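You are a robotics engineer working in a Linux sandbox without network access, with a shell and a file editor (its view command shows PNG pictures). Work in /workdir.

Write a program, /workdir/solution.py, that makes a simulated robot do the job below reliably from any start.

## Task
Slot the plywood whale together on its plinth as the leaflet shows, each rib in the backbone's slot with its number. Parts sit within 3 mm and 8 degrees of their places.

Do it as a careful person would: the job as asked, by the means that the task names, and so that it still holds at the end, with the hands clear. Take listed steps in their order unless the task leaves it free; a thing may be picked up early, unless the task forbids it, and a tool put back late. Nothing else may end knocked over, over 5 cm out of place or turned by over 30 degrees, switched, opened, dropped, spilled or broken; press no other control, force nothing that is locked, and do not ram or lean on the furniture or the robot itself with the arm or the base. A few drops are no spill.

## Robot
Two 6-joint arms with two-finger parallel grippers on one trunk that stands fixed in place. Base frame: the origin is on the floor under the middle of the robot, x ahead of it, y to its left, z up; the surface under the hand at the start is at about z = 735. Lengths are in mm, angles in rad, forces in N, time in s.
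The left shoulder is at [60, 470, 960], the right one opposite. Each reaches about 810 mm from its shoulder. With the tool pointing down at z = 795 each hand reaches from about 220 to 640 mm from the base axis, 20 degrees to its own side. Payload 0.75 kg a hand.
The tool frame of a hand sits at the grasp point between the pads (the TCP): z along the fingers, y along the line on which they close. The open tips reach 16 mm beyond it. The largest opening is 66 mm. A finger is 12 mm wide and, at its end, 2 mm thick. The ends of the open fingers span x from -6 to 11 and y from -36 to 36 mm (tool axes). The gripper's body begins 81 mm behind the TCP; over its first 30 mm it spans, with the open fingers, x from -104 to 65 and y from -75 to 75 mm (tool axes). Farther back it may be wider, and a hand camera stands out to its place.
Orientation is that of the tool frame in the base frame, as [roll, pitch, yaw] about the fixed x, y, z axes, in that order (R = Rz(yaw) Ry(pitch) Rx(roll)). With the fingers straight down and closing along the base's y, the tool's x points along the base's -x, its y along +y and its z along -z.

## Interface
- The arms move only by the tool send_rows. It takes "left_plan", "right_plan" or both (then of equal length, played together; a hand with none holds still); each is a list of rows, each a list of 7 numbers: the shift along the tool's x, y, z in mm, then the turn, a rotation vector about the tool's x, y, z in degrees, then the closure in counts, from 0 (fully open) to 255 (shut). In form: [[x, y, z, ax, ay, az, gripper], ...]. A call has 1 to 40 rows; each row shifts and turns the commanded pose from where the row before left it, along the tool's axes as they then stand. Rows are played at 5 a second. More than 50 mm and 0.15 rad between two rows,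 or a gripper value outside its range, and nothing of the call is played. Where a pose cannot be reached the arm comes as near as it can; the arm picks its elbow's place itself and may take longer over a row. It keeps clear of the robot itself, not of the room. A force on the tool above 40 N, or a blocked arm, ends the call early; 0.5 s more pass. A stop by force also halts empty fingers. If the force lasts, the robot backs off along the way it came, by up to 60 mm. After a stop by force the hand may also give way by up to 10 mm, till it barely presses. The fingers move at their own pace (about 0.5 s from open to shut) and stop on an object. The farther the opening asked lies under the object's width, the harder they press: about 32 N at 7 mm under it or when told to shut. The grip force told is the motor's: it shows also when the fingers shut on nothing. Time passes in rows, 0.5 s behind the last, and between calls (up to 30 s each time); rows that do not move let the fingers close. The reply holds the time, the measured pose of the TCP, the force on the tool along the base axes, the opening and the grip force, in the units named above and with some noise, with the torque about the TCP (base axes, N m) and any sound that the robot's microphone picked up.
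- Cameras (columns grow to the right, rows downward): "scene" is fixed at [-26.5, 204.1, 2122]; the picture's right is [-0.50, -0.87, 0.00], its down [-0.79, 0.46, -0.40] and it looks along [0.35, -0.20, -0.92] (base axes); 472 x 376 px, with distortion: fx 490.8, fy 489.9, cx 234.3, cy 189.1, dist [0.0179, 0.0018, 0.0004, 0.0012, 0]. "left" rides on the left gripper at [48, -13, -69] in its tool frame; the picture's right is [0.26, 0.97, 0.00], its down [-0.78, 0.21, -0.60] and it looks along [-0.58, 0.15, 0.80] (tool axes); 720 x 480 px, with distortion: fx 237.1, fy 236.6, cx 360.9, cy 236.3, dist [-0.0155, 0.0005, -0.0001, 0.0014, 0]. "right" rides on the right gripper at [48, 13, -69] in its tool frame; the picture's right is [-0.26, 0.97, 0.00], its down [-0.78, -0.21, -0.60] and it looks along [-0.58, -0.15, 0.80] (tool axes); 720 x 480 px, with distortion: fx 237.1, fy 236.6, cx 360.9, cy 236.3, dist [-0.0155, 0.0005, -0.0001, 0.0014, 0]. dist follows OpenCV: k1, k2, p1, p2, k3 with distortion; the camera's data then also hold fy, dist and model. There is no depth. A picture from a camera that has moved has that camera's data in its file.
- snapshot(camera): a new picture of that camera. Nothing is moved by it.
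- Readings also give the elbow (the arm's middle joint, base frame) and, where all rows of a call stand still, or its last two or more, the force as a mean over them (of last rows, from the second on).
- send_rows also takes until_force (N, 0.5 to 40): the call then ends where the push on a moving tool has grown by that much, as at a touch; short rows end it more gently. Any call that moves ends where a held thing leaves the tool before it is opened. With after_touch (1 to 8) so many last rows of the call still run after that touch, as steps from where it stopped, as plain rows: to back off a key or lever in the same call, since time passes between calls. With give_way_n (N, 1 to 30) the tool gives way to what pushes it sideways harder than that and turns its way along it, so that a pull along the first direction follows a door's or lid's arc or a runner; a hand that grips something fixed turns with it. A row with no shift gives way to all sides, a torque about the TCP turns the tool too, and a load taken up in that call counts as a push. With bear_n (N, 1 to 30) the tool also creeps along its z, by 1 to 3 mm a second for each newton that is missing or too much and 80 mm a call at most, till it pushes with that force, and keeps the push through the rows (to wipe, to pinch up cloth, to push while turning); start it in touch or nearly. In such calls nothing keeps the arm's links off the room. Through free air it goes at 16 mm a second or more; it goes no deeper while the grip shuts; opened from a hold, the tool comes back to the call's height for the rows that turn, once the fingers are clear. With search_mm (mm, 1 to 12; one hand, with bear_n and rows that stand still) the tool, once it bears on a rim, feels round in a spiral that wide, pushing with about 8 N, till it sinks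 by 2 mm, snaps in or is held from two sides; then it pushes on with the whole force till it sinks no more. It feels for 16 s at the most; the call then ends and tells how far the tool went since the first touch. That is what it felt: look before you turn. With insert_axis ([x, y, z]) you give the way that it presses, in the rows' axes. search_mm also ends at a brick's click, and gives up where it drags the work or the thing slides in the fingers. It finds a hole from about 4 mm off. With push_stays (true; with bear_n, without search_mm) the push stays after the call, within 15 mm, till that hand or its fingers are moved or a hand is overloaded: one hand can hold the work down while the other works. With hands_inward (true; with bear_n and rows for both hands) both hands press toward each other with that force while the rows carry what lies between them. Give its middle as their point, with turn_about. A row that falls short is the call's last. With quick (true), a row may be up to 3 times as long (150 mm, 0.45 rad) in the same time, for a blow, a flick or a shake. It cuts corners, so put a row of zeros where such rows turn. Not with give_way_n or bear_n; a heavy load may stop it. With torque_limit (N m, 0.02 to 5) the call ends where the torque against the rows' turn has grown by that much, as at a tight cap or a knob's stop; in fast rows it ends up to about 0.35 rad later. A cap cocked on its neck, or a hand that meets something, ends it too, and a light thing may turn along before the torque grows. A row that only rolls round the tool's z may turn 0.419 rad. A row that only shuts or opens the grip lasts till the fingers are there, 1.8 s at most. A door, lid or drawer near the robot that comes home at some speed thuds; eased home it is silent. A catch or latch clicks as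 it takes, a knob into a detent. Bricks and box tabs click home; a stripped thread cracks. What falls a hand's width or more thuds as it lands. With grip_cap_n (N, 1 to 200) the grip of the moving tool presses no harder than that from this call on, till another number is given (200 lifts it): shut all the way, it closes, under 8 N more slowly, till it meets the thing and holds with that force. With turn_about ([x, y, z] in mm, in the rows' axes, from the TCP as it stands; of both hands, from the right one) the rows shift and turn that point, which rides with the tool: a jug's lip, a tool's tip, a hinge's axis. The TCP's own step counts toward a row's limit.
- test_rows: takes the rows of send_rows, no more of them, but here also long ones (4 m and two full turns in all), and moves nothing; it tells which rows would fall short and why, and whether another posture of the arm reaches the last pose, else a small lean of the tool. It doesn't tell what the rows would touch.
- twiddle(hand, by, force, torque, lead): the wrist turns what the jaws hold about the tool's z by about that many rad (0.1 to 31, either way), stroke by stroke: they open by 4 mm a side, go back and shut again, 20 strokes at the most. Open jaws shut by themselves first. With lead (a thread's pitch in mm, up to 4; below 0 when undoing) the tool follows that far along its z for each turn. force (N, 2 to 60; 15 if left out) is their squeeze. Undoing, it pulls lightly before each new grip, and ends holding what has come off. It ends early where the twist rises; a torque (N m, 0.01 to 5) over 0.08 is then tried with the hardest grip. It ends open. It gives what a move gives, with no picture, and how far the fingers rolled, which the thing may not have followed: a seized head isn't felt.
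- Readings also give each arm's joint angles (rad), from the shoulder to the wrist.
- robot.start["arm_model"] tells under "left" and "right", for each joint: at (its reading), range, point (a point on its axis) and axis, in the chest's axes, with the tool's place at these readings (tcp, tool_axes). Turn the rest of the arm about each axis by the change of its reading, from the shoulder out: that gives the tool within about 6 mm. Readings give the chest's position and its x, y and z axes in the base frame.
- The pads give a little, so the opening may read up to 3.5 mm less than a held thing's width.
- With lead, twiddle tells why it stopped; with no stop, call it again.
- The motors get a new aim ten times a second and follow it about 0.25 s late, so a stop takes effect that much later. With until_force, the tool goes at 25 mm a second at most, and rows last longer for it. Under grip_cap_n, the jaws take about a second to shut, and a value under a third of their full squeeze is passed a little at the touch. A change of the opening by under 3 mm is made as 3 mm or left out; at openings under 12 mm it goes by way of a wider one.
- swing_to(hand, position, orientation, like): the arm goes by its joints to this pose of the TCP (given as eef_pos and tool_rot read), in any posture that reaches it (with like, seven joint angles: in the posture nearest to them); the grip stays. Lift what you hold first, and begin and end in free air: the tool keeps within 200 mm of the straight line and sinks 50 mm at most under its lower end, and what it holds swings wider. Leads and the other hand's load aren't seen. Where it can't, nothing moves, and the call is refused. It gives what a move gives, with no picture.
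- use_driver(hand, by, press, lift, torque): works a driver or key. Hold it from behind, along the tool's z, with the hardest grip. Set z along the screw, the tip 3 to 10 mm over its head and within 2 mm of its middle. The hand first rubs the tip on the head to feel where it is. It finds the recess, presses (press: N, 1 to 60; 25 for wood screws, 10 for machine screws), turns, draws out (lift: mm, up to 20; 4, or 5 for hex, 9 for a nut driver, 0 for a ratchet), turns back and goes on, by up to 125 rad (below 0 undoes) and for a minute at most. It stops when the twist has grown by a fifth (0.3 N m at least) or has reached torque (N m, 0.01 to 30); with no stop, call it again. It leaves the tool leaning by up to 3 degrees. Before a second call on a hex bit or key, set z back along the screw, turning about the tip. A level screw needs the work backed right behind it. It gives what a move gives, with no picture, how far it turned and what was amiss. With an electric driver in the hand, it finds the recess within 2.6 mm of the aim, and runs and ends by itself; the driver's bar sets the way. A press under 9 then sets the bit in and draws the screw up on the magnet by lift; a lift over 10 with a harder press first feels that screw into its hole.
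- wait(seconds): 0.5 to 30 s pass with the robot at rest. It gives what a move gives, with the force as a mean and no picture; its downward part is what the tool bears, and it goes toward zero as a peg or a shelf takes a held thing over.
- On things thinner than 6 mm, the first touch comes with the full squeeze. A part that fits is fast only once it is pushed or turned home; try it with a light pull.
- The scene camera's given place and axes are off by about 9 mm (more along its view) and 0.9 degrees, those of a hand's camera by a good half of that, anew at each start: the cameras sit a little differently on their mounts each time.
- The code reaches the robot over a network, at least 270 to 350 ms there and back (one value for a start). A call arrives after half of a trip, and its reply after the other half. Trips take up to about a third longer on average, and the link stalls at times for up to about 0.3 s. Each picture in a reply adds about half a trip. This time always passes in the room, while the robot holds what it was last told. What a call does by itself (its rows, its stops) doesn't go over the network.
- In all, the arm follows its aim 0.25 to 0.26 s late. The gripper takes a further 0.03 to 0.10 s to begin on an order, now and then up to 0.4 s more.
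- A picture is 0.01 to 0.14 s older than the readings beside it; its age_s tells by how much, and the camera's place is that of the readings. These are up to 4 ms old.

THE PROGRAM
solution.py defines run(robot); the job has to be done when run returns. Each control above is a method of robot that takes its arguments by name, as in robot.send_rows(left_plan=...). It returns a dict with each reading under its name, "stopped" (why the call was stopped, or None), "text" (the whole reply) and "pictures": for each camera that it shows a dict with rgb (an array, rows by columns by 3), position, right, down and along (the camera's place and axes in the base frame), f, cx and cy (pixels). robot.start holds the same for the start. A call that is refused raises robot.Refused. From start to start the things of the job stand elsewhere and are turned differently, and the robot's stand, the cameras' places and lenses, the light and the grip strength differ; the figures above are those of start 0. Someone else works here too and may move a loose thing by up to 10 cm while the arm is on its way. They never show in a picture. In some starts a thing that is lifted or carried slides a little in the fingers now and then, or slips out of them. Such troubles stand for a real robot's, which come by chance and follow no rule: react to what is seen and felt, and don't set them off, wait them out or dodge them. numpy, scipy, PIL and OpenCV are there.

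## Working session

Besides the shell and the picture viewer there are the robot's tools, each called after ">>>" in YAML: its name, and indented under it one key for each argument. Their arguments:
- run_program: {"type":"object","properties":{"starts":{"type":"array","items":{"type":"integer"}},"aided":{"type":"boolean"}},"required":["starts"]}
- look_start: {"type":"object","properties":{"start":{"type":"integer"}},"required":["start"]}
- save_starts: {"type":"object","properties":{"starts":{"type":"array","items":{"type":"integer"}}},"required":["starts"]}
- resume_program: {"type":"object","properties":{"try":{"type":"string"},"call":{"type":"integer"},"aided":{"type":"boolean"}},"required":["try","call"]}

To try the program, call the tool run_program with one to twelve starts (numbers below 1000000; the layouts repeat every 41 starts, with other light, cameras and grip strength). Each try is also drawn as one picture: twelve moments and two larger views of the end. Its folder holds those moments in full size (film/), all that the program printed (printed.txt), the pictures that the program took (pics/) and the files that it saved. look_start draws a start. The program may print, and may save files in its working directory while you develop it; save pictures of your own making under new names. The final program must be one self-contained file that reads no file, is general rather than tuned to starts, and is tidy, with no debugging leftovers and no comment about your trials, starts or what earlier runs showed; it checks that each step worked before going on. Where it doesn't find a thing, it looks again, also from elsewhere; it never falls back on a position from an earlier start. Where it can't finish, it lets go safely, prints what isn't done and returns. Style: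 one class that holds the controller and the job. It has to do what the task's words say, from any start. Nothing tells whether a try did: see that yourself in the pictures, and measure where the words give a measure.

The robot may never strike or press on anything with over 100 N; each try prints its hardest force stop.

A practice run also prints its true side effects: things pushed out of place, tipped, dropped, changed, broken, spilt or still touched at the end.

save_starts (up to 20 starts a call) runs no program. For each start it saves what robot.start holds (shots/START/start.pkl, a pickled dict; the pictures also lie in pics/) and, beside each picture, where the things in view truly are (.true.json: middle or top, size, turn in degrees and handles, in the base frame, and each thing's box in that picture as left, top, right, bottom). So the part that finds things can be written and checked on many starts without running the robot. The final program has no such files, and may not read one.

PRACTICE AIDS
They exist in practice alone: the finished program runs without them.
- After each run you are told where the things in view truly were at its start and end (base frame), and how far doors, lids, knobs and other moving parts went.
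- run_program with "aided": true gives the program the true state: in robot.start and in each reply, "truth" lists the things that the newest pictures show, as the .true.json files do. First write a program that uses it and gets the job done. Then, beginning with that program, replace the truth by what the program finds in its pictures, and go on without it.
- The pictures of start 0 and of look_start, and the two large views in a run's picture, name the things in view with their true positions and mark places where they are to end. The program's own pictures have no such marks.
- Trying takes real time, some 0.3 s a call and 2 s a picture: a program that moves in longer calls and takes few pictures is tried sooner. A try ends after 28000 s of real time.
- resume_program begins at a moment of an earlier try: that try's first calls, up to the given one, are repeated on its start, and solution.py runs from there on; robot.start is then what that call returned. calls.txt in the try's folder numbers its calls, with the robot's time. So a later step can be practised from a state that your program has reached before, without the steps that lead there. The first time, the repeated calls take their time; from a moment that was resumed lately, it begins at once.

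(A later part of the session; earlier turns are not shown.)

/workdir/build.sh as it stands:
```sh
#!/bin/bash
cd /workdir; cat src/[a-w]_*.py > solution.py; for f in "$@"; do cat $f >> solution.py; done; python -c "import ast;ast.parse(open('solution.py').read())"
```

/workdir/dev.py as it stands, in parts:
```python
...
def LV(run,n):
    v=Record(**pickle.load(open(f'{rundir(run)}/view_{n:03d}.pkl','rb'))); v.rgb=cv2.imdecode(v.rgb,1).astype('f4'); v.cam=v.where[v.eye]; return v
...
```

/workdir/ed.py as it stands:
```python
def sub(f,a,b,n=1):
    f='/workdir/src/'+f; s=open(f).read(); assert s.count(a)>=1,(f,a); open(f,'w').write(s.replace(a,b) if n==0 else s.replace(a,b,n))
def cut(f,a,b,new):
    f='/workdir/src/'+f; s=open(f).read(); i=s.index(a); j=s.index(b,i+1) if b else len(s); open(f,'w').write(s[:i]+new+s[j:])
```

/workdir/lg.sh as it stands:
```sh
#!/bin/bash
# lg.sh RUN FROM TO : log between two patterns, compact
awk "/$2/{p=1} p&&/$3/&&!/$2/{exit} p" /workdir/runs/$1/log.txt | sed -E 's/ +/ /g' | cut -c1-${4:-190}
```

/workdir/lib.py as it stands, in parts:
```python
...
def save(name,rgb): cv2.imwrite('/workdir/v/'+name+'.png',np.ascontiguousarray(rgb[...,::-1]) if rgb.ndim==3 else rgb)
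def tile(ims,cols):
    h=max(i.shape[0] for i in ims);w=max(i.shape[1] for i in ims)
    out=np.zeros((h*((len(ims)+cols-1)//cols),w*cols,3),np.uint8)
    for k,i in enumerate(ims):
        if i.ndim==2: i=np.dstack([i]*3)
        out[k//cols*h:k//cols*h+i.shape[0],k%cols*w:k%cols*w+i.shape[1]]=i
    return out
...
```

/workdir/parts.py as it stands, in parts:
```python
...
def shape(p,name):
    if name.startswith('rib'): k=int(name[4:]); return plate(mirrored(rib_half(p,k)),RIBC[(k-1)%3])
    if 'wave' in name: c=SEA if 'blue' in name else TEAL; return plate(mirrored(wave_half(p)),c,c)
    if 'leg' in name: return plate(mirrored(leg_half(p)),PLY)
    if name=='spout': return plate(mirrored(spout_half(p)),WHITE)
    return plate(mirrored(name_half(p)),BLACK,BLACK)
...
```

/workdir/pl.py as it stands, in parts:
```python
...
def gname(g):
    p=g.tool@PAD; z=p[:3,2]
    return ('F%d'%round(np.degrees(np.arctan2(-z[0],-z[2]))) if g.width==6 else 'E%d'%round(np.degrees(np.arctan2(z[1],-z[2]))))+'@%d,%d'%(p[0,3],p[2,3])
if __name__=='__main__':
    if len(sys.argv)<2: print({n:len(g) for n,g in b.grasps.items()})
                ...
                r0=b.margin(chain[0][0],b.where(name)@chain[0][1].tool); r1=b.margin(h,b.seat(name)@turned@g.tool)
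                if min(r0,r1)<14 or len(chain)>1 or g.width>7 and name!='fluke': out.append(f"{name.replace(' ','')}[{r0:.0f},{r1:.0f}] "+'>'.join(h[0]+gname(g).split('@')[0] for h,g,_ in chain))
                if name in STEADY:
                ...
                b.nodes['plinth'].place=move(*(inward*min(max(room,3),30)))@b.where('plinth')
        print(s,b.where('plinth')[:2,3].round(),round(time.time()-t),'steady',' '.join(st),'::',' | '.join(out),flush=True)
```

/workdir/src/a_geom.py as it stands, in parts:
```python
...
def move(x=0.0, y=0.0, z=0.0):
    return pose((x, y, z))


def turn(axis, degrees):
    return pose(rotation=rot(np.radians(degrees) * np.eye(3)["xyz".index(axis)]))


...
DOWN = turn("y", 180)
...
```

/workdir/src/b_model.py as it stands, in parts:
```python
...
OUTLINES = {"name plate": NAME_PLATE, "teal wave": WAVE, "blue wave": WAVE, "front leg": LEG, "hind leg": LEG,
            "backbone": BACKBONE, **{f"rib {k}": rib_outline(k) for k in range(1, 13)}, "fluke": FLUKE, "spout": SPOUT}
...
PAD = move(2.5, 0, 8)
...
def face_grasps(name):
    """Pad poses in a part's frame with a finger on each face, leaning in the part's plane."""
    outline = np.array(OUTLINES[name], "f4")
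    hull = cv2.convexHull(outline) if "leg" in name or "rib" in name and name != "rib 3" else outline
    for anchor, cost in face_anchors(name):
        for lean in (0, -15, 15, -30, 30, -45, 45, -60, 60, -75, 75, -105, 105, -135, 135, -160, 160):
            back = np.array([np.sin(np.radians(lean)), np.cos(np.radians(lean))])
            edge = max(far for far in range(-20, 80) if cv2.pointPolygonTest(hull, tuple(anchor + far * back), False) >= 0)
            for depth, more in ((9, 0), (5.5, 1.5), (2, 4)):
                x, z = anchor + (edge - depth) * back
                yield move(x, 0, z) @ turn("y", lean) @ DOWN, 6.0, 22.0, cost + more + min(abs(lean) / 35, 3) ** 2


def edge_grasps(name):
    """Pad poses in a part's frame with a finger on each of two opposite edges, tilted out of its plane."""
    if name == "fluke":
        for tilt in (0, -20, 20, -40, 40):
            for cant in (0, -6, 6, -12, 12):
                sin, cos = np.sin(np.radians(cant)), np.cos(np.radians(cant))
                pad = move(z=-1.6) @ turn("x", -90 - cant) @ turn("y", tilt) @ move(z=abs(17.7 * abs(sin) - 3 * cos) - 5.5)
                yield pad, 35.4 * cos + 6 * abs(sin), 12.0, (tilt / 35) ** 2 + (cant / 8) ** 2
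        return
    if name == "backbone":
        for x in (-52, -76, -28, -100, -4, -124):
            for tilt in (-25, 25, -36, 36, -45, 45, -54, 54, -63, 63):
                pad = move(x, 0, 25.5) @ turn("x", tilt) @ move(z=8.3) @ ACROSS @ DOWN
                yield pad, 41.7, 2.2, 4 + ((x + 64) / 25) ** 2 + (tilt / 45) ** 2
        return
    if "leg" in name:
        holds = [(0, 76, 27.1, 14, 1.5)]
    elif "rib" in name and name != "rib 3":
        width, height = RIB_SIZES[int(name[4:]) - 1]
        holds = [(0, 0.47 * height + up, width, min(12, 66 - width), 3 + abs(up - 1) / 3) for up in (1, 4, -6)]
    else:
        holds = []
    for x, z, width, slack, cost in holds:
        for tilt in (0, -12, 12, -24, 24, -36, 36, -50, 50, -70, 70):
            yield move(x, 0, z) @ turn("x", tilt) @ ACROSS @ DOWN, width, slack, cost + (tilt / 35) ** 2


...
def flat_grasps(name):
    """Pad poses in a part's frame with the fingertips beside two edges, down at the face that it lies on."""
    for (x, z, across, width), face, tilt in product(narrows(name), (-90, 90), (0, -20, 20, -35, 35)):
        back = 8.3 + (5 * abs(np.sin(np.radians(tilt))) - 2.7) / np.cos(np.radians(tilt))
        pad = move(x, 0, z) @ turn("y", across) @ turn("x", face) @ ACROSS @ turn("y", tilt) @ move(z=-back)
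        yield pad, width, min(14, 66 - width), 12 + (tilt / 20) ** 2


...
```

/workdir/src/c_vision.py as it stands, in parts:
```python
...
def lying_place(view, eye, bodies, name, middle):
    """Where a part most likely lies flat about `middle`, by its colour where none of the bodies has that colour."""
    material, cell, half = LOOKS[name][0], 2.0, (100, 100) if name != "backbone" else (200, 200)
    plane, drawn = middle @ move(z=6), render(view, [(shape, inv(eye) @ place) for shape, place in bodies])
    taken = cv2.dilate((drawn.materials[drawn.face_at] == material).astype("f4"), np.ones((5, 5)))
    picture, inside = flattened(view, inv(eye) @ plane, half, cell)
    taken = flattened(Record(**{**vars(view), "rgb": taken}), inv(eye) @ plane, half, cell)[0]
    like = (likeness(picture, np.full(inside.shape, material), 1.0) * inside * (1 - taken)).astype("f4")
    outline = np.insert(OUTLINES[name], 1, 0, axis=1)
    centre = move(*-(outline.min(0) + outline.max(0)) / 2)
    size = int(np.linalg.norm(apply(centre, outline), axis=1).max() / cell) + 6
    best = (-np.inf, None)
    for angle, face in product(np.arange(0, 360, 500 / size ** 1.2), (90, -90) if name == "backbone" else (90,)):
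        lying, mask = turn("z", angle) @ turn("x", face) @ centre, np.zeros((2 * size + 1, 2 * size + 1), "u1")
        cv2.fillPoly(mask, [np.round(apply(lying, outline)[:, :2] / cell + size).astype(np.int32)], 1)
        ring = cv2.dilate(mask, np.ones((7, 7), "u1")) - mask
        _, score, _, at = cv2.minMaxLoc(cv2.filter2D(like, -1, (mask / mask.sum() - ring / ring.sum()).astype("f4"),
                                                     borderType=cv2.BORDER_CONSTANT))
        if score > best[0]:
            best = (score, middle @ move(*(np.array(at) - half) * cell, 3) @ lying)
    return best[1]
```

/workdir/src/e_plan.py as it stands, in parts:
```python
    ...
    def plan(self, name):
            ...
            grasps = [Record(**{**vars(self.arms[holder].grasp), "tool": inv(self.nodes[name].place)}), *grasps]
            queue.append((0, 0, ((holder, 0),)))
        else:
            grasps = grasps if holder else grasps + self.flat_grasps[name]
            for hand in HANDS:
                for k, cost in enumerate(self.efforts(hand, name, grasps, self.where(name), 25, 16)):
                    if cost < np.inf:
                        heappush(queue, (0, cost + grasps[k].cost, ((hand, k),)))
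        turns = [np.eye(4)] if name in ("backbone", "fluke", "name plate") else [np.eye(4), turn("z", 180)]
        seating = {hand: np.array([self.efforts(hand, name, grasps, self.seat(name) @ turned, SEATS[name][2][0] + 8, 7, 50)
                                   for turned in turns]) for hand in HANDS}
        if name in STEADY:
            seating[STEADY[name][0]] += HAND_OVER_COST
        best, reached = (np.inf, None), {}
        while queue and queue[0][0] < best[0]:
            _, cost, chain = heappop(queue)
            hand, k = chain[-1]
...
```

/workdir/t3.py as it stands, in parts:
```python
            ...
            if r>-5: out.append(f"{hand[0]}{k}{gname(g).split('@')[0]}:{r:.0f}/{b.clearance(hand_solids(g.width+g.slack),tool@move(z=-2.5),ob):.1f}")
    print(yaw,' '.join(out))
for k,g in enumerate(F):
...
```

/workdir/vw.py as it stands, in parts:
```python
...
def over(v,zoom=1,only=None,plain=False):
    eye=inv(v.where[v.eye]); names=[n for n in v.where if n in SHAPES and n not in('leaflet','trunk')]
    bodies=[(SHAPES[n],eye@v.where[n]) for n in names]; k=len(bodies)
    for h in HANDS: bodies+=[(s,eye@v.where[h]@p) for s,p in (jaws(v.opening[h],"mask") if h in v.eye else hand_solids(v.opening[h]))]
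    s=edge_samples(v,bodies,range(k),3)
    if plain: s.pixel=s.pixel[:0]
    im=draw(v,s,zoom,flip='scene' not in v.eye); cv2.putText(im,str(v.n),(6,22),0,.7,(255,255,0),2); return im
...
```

```bash
cd /workdir; python - <<'E'
from ed import *
sub('b_model.py','''            for depth, more in ((9, 0), (5.5, 1.5), (2, 4)):
                x, z = anchor + (edge - depth) * back
                yield move(x, 0, z) @ turn("y", lean) @ DOWN, 6.0, 22.0, cost + more + min(abs(lean) / 35, 3) ** 2
''','''            for depth, more in ((19, 0), (14, 0.5), (9, 1.5), (5.5, 3), (2, 5.5)):
                x, z = anchor + (edge - depth) * back
                if cv2.pointPolygonTest(outline, tuple((x, z) - 6 * back), False) >= 0:
                    yield move(x, 0, z) @ turn("y", lean) @ DOWN, 6.0, 22.0, cost + more + min(abs(lean) / 35, 3) ** 2
''')
sub('b_model.py','''"""Pad poses in a part's frame with a finger on each face, leaning in the part's plane."""''','''"""Pad poses in a part's frame with a finger on each face, leaning in the part's plane; the deeper the safer."""''')
sub('b_model.py','41.7, 2.2, 4 + (','41.7, 2.2, 5.5 + (')
sub('b_model.py','[(0, 76, 27.1, 14, 1.5)]','[(0, 76, 27.1, 14, 4), (0, 68, 27.4, 14, 3)]')
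sub('b_model.py','3 + abs(up - 1) / 3) for up','5 + abs(up - 1) / 3) for up')
sub('b_model.py','12 + (tilt / 20) ** 2','14 + (tilt / 20) ** 2')
sub('e_plan.py','''name in ("backbone", "fluke", "name plate")''','''name in ("backbone", "name plate")''')
s=open('pl.py').read()
s=s.replace("if min(r0,r1)<14 or len(chain)>1 or g.width>7 and name!='fluke': out.append(f\"{name.replace(' ','')}[{r0:.0f},{r1:.0f}] \"+'>'.join(h[0]+gname(g).split('@')[0] for h,g,_ in chain))",
"out.append(f\"{name.replace(' ','').replace('rib','')[:6]}\"+(f'[{r0:.0f},{r1:.0f}]' if min(r0,r1)<8 else '')+':'+'>'.join(dep(name,g) for h,g,_ in chain))")
s=s.replace("if __name__","""def dep(name,g):
    if g.width>7: return 'E'
    p=g.tool@PAD; o=cv2.convexHull(np.array(OUTLINES[name],'f4'))
    return str(max(d for d in range(-5,40) if d<-4 or cv2.pointPolygonTest(o,tuple((p[:3,3]-d*p[:3,2])[[0,2]]),False)>=0))
if __name__""",1).replace("' | '.join(out)","' '.join(out)")
open('pl.py','w').write(s)
E
./build.sh src/x_log.py; export OMP_NUM_THREADS=1; (python pl.py 1 2 3 4 5 > /tmp/p1 &  python pl.py 7 8 12 14 17 > /tmp/p2; wait); cat /tmp/p1 /tmp/p2
```

```text
1 [463.  53.] 63 steady 19 19 16 23 29 30 30 30 19 :: namepl:9 tealwa:7 bluewa:9 frontl:19 hindle:19 backbo[7,36]:E 1:E 2:9 3:14 4:14 5:9 6:9 7[22,5]:5 8:6 9:6 10:E 11:E 12:E fluke:E spout:19
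2 [452. -46.] 68 steady 28 25 24 25 25 25 25 25 28 :: namepl:9 tealwa:9 bluewa:7 frontl:19 hindle:19 backbo:E 1:9 2:9 3:14 4:14 5:9 6:9 7:9 8:6 9:E 10:E 11:E 12:E fluke:E spout:19
3 [455.   3.] 65 steady 23 23 23 28 28 28 28 28 23 :: namepl:9 tealwa:9 bluewa:7 frontl:E hindle:E backbo[7,32]:E 1:9 2:9 3:14 4:14 5:9 6:9 7:9 8:6 9:E 10:E 11:E 12:E fluke:E spout:19
4 [509.  49.] 53 steady 15 14 14 25 26 28 28 28 16 :: namepl:9 tealwa[53,6]:7 bluewa:9 frontl:E hindle:E backbo[7,44]:E 1:E 2:9 3:14 4:14 5:9 6:9 7[18,7]:9 8:6 9:6 10:2 11:2 12:E fluke:E spout:19
5 [464.  58.] 68 steady 17 17 14 28 29 30 30 30 17 :: namepl:9 tealwa:8 bluewa:9 frontl:E hindle:E backbo[4,46]:E 1:E 2:9 3:14 4:14 5:9 6:9 7:E>19>9 8[4,18]:E 9:6 10:2 11:2 12:E fluke:E spout:19
7 [494. 146.] 125 steady 7 7 7 x x 30 30 30 7 :: namepl:9 tealwa:14>8 bluewa:9 frontl:E hindle:E>14>14>19 backbo:E 1:E 2:9 3:14 4:E 5:E 6:9 7[8,35]:19>9 8:E>19>19>6 9:14>6 10:19>2 11[23,8]:2 12:E fluke[6,30]:E spout:19
8 [378.  19.] 82 steady 26 21 19 26 30 30 30 30 27 :: namepl:9 tealwa:9 bluewa:7 frontl:19 hindle:19 backbo:39 1:9 2:9 3:14 4:14 5:9 6:9 7:9 8:6 9:E 10:E 11:E 12:E fluke:E spout:19
12 [501.  63.] 79 steady 15 14 14 24 27 29 29 29 16 :: namepl:9 tealwa:8 bluewa:9 frontl:E hindle:E backbo:E 1:E 2:9 3[5,55]:14 4:E 5:E 6:9 7:E>19>19>9 8:E 9:2 10:2 11:2 12:E fluke:E spout:19
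14 [411.  38.] 71 steady 22 22 21 25 30 30 30 30 24 :: namepl:9 tealwa:9 bluewa:9 frontl:19 hindle:19 backbo:E 1:E 2:9 3:14 4:14 5:9 6:9 7:9 8:6 9:E 10:E 11:E 12:E fluke:E spout:19
17 [502. 115.] 149 steady 10 10 10 x 30 x 30 30 10 :: namepl:9 tealwa:7 bluewa:9 frontl:E hindle[10,5]:E>14>E backbo:E 1:E 2:9 3:14 4:14 5:9 6:9 7:E>19>19>9 8:E>19>19>6 9[4,47]:14>2 10[14,1]:2 11[6,34]:6>2 12:E fluke:E spout:19
```

```bash
cd /workdir; python - <<'E'
from ed import *
sub('e_plan.py','''name in ("backbone", "name plate")''','''name in ("backbone", "fluke", "name plate")''')
sub('c_vision.py','''(90, -90) if name == "backbone" else (90,)''','''(90, -90) if name == "backbone" else (-90,)''')
E
./build.sh src/x_log.py; export OMP_NUM_THREADS=1; for s in 47 55 56; do ./lg.sh 032_start$s 'DROPPED' 'XXXX' 100 | grep -E "reg|DROPPED" | awk '{print $2}' | uniq | head -3 | tr '\n' ' '; echo; done; ./lg.sh 032_start42 'DROPPED..fluke' 'XXXX' 120 | grep -E "guess|DROP" | head -9;  ./lg.sh 032_start42 'DROPPED..fluke' 'XXXX' 120 | grep -E "reg" | head -1; ./lg.sh 032_start47 'DROPPED' 'XXXX' 120 | grep -E "guess|DROP" | head -9
```

```text
DROPPED 27 28 
DROPPED 27 28 
DROPPED 123 124 
!! DROPPED ['name plate'] [ 299.11 -366.83 848.07] None
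 guess None 2 12 [ 299.43 -363.02 737.91 89.89 -0.63 -0.54]
 guess right rack 20 42 [ 289.23 -363.51 738.37 0.61 -0.59 -89.74]
 guess plinth 3 23 [382.24 -48.09 742.49 0.37 0.16 -93.99]
 guess None 0 20 [ 462.81 -530.74 737.53 89.86 0.45 -0.2 ]
 guess None 2 19 [ 462.88 -528.29 736.55 89.87 4.33 0.39]
 guess None 3 19 [ 465.98 -358.27 755.55 68.9 71.24 71.25]
 guess None 4 19 [ 467.09 -358.34 758.55 74.92 76.75 68.2 ]
 guess None 6 15 [ 300.63 -362.98 738.42 90.11 -1.13 -1.94]
```

```bash
cd /workdir; export OMP_NUM_THREADS=1; grep -A22 "DROPPED" runs/032_start42/log.txt | grep -E "DROPPED| reg" | awk '{print $2,$3,$4}' | uniq | tr '\n' ';'; grep -A22 "DROPPED" runs/032_start43/log.txt | grep -E "DROPPED| reg" | awk '{print $2,$3,$4}' | uniq | tr '\n' ';'; cat vw.py; grep -n "^def " dev.py
```

```text
DROPPED ['front leg'];81 left camera;DROPPED ['rib 10'];269 right camera;DROPPED ['fluke'] [370.64;333 right camera;DROPPED ['teal wave'];38 right camera;DROPPED ['backbone'] [489.02;105 right camera;"""python vw.py RUN N N N ... : model edges over dumped views -> v/w.png"""
from dev import *
def over(v,zoom=1,only=None,plain=False):
    eye=inv(v.where[v.eye]); names=[n for n in v.where if n in SHAPES and n not in('leaflet','trunk')]
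    bodies=[(SHAPES[n],eye@v.where[n]) for n in names]; k=len(bodies)
    for h in HANDS: bodies+=[(s,eye@v.where[h]@p) for s,p in (jaws(v.opening[h],"mask") if h in v.eye else hand_solids(v.opening[h]))]
    s=edge_samples(v,bodies,range(k),3)
    if plain: s.pixel=s.pixel[:0]
    im=draw(v,s,zoom,flip='scene' not in v.eye); cv2.putText(im,str(v.n),(6,22),0,.7,(255,255,0),2); return im
if __name__=='__main__':
    a=sys.argv[2:]; z=1
    if a[0][0]=='z': z=float(a.pop(0)[1:])
    ims=[over(LV(sys.argv[1],int(n.rstrip('p'))),z,plain=n.endswith('p')) for n in a]
    h,w=max(i.shape[0] for i in ims),max(i.shape[1] for i in ims)
    ims=[cv2.copyMakeBorder(i,0,h-i.shape[0],0,w-i.shape[1],0) for i in ims]
    save('w',tile(ims,min(len(ims),2)))
6:def rundir(run): return glob.glob(f'/workdir/runs/{run:03d}_*' if isinstance(run,int) else f'/workdir/runs/{run}')[0]
7:def LV(run,n):
9:def show(v,gamma=.8,flip=True):
11:def say(*a): print(*a)
12:def deg(p): t = untwist(p); return np.r_[t[:3], np.degrees(t[3:])]
13:def fitpart(v,name,place,shape=None,sig=spread(6,3),extra=(),reaches=(30,12,6,3,3)):
```

```bash
cd /workdir; export OMP_NUM_THREADS=1; cat > mv.py <<'E'
"""python mv.py RUN:N[p] ... : views from several runs"""
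from vw import *
ims=[over(LV(a.split(':')[0],int(a.split(':')[1].rstrip('p'))),1,plain=a.endswith('p')) for a in sys.argv[1:]]
h,w=max(i.shape[0] for i in ims),max(i.shape[1] for i in ims)
save('w',tile([cv2.copyMakeBorder(i,0,h-i.shape[0],0,w-i.shape[1],0) for i in ims],2))
E
python mv.py 032_start47:27p 032_start55:27p 032_start56:123p 032_start42:333p 032_start43:105p 032_start43:140p 2>&1 | tail -3
```

```text
(no output)
```

View /workdir/v/w.png

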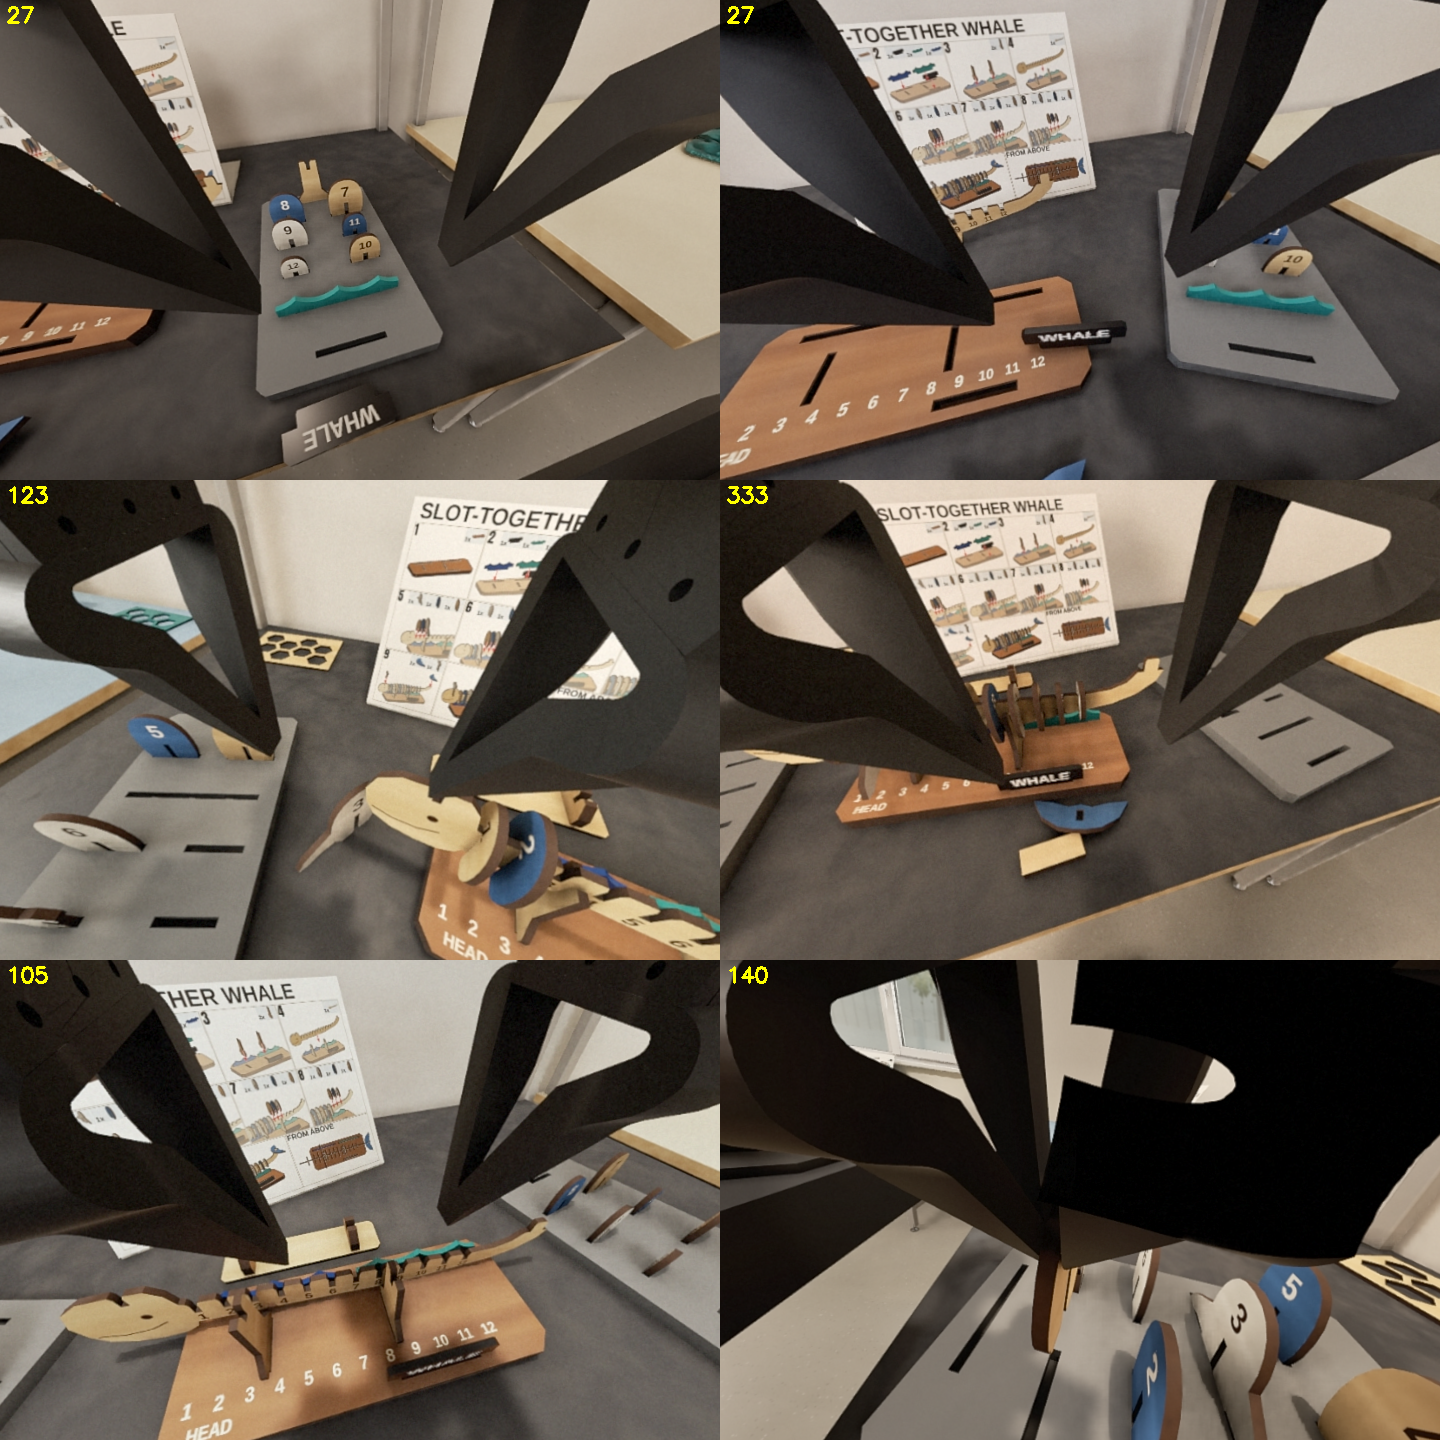

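```bash
cd /workdir; diff <(grep -A32 "^def edge_grasps" old/src_027/b_model.py) <(grep -A32 "^def edge_grasps" old/src_030/b_model.py); ./lg.sh 027_start12 '===== rib 7' 'held thing' 140 | grep -E "=====|grip miss|in hand"; ./lg.sh 027_start7 '===== rib 8' 'held thing' 240 | grep -E "=====|grip miss|in hand"; mkdir -p old/src_033; cp src/* old/src_033/; ./build.sh src/x_log.py; grep -c y_drop solution.py; grep -c victims solution.py
```

```text
5c5
<             for cant in (0, -13, 13, -26, 26, 36):
---
>             for cant in (0, -6, 6, -12, 12):
8c8
<                 yield pad, 35.4 * cos + 6 * abs(sin), 12.0, (tilt / 35) ** 2 + (cant / 12) ** 2
---
>                 yield pad, 35.4 * cos + 6 * abs(sin), 12.0, (tilt / 35) ** 2 + (cant / 8) ** 2
20c20
<         holds = [(0, 0.47 * height + up, width - abs(up) / 10, min(12, 66 - width), 3 + abs(up) / 8) for up in (2, 12, -10)]
---
>         holds = [(0, 0.47 * height + up, width, min(12, 66 - width), 3 + abs(up - 1) / 3) for up in (1, 4, -6)]
28,33c28,33
< def grasps_of(name):
<     """Each way to hold a part: the tool's pose in its frame, the width held, the room to open beyond that,
<     and whether the fingers must come and go along their own length."""
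<     for pad, width, slack, cost in [*face_grasps(name), *edge_grasps(name)]:
<         for flip in (0, 180):
<             tool = pad @ turn("z", flip) @ inv(PAD)
---
> def narrows(name):
>     """Where a part that lies flat is taken across: a point, the direction in degrees, and the width there."""
>     if "rib" in name:
>         width, height = RIB_SIZES[int(name[4:]) - 1]
>         return [(0, 47 if name == "rib 3" else 0.47 * height, 0, width)]
>     return {"plate": [(x, 17, 90, 34) for x in (0, -22, 22)],
===== rib 7 [('right', array([ 0. , 0. , 46.17, -114.04, 114.04, 24.24]), 53.8), ('left', array([-17.39, 0. , 24.42, 0. , 75. , 0. ]), 6.0),
 grip miss [ 0.76 -0.46 -0.6 -0.22 0.01 -0.19]
===== rib 8 [('right', array([ 0. , 0. , 43.49, -114.04, -114.04, -24.24]), 48.8), ('left', array([ 15.45, 0. , 22.66, 0. , -75. , 0. ]), 6.0), ('right', array([-11.31, 0. , 51.51, 0. , 135. , 0. ]), 6.0), ('left', array([ 13.5 , 0. , 50.18
 grip miss [-0.87 0.71 0.79 0.34 -0.23 0.04]
 in hand [ 1.2 -0.34 -0.65 -0.95 1.14 -0.1 ]
0
0
```

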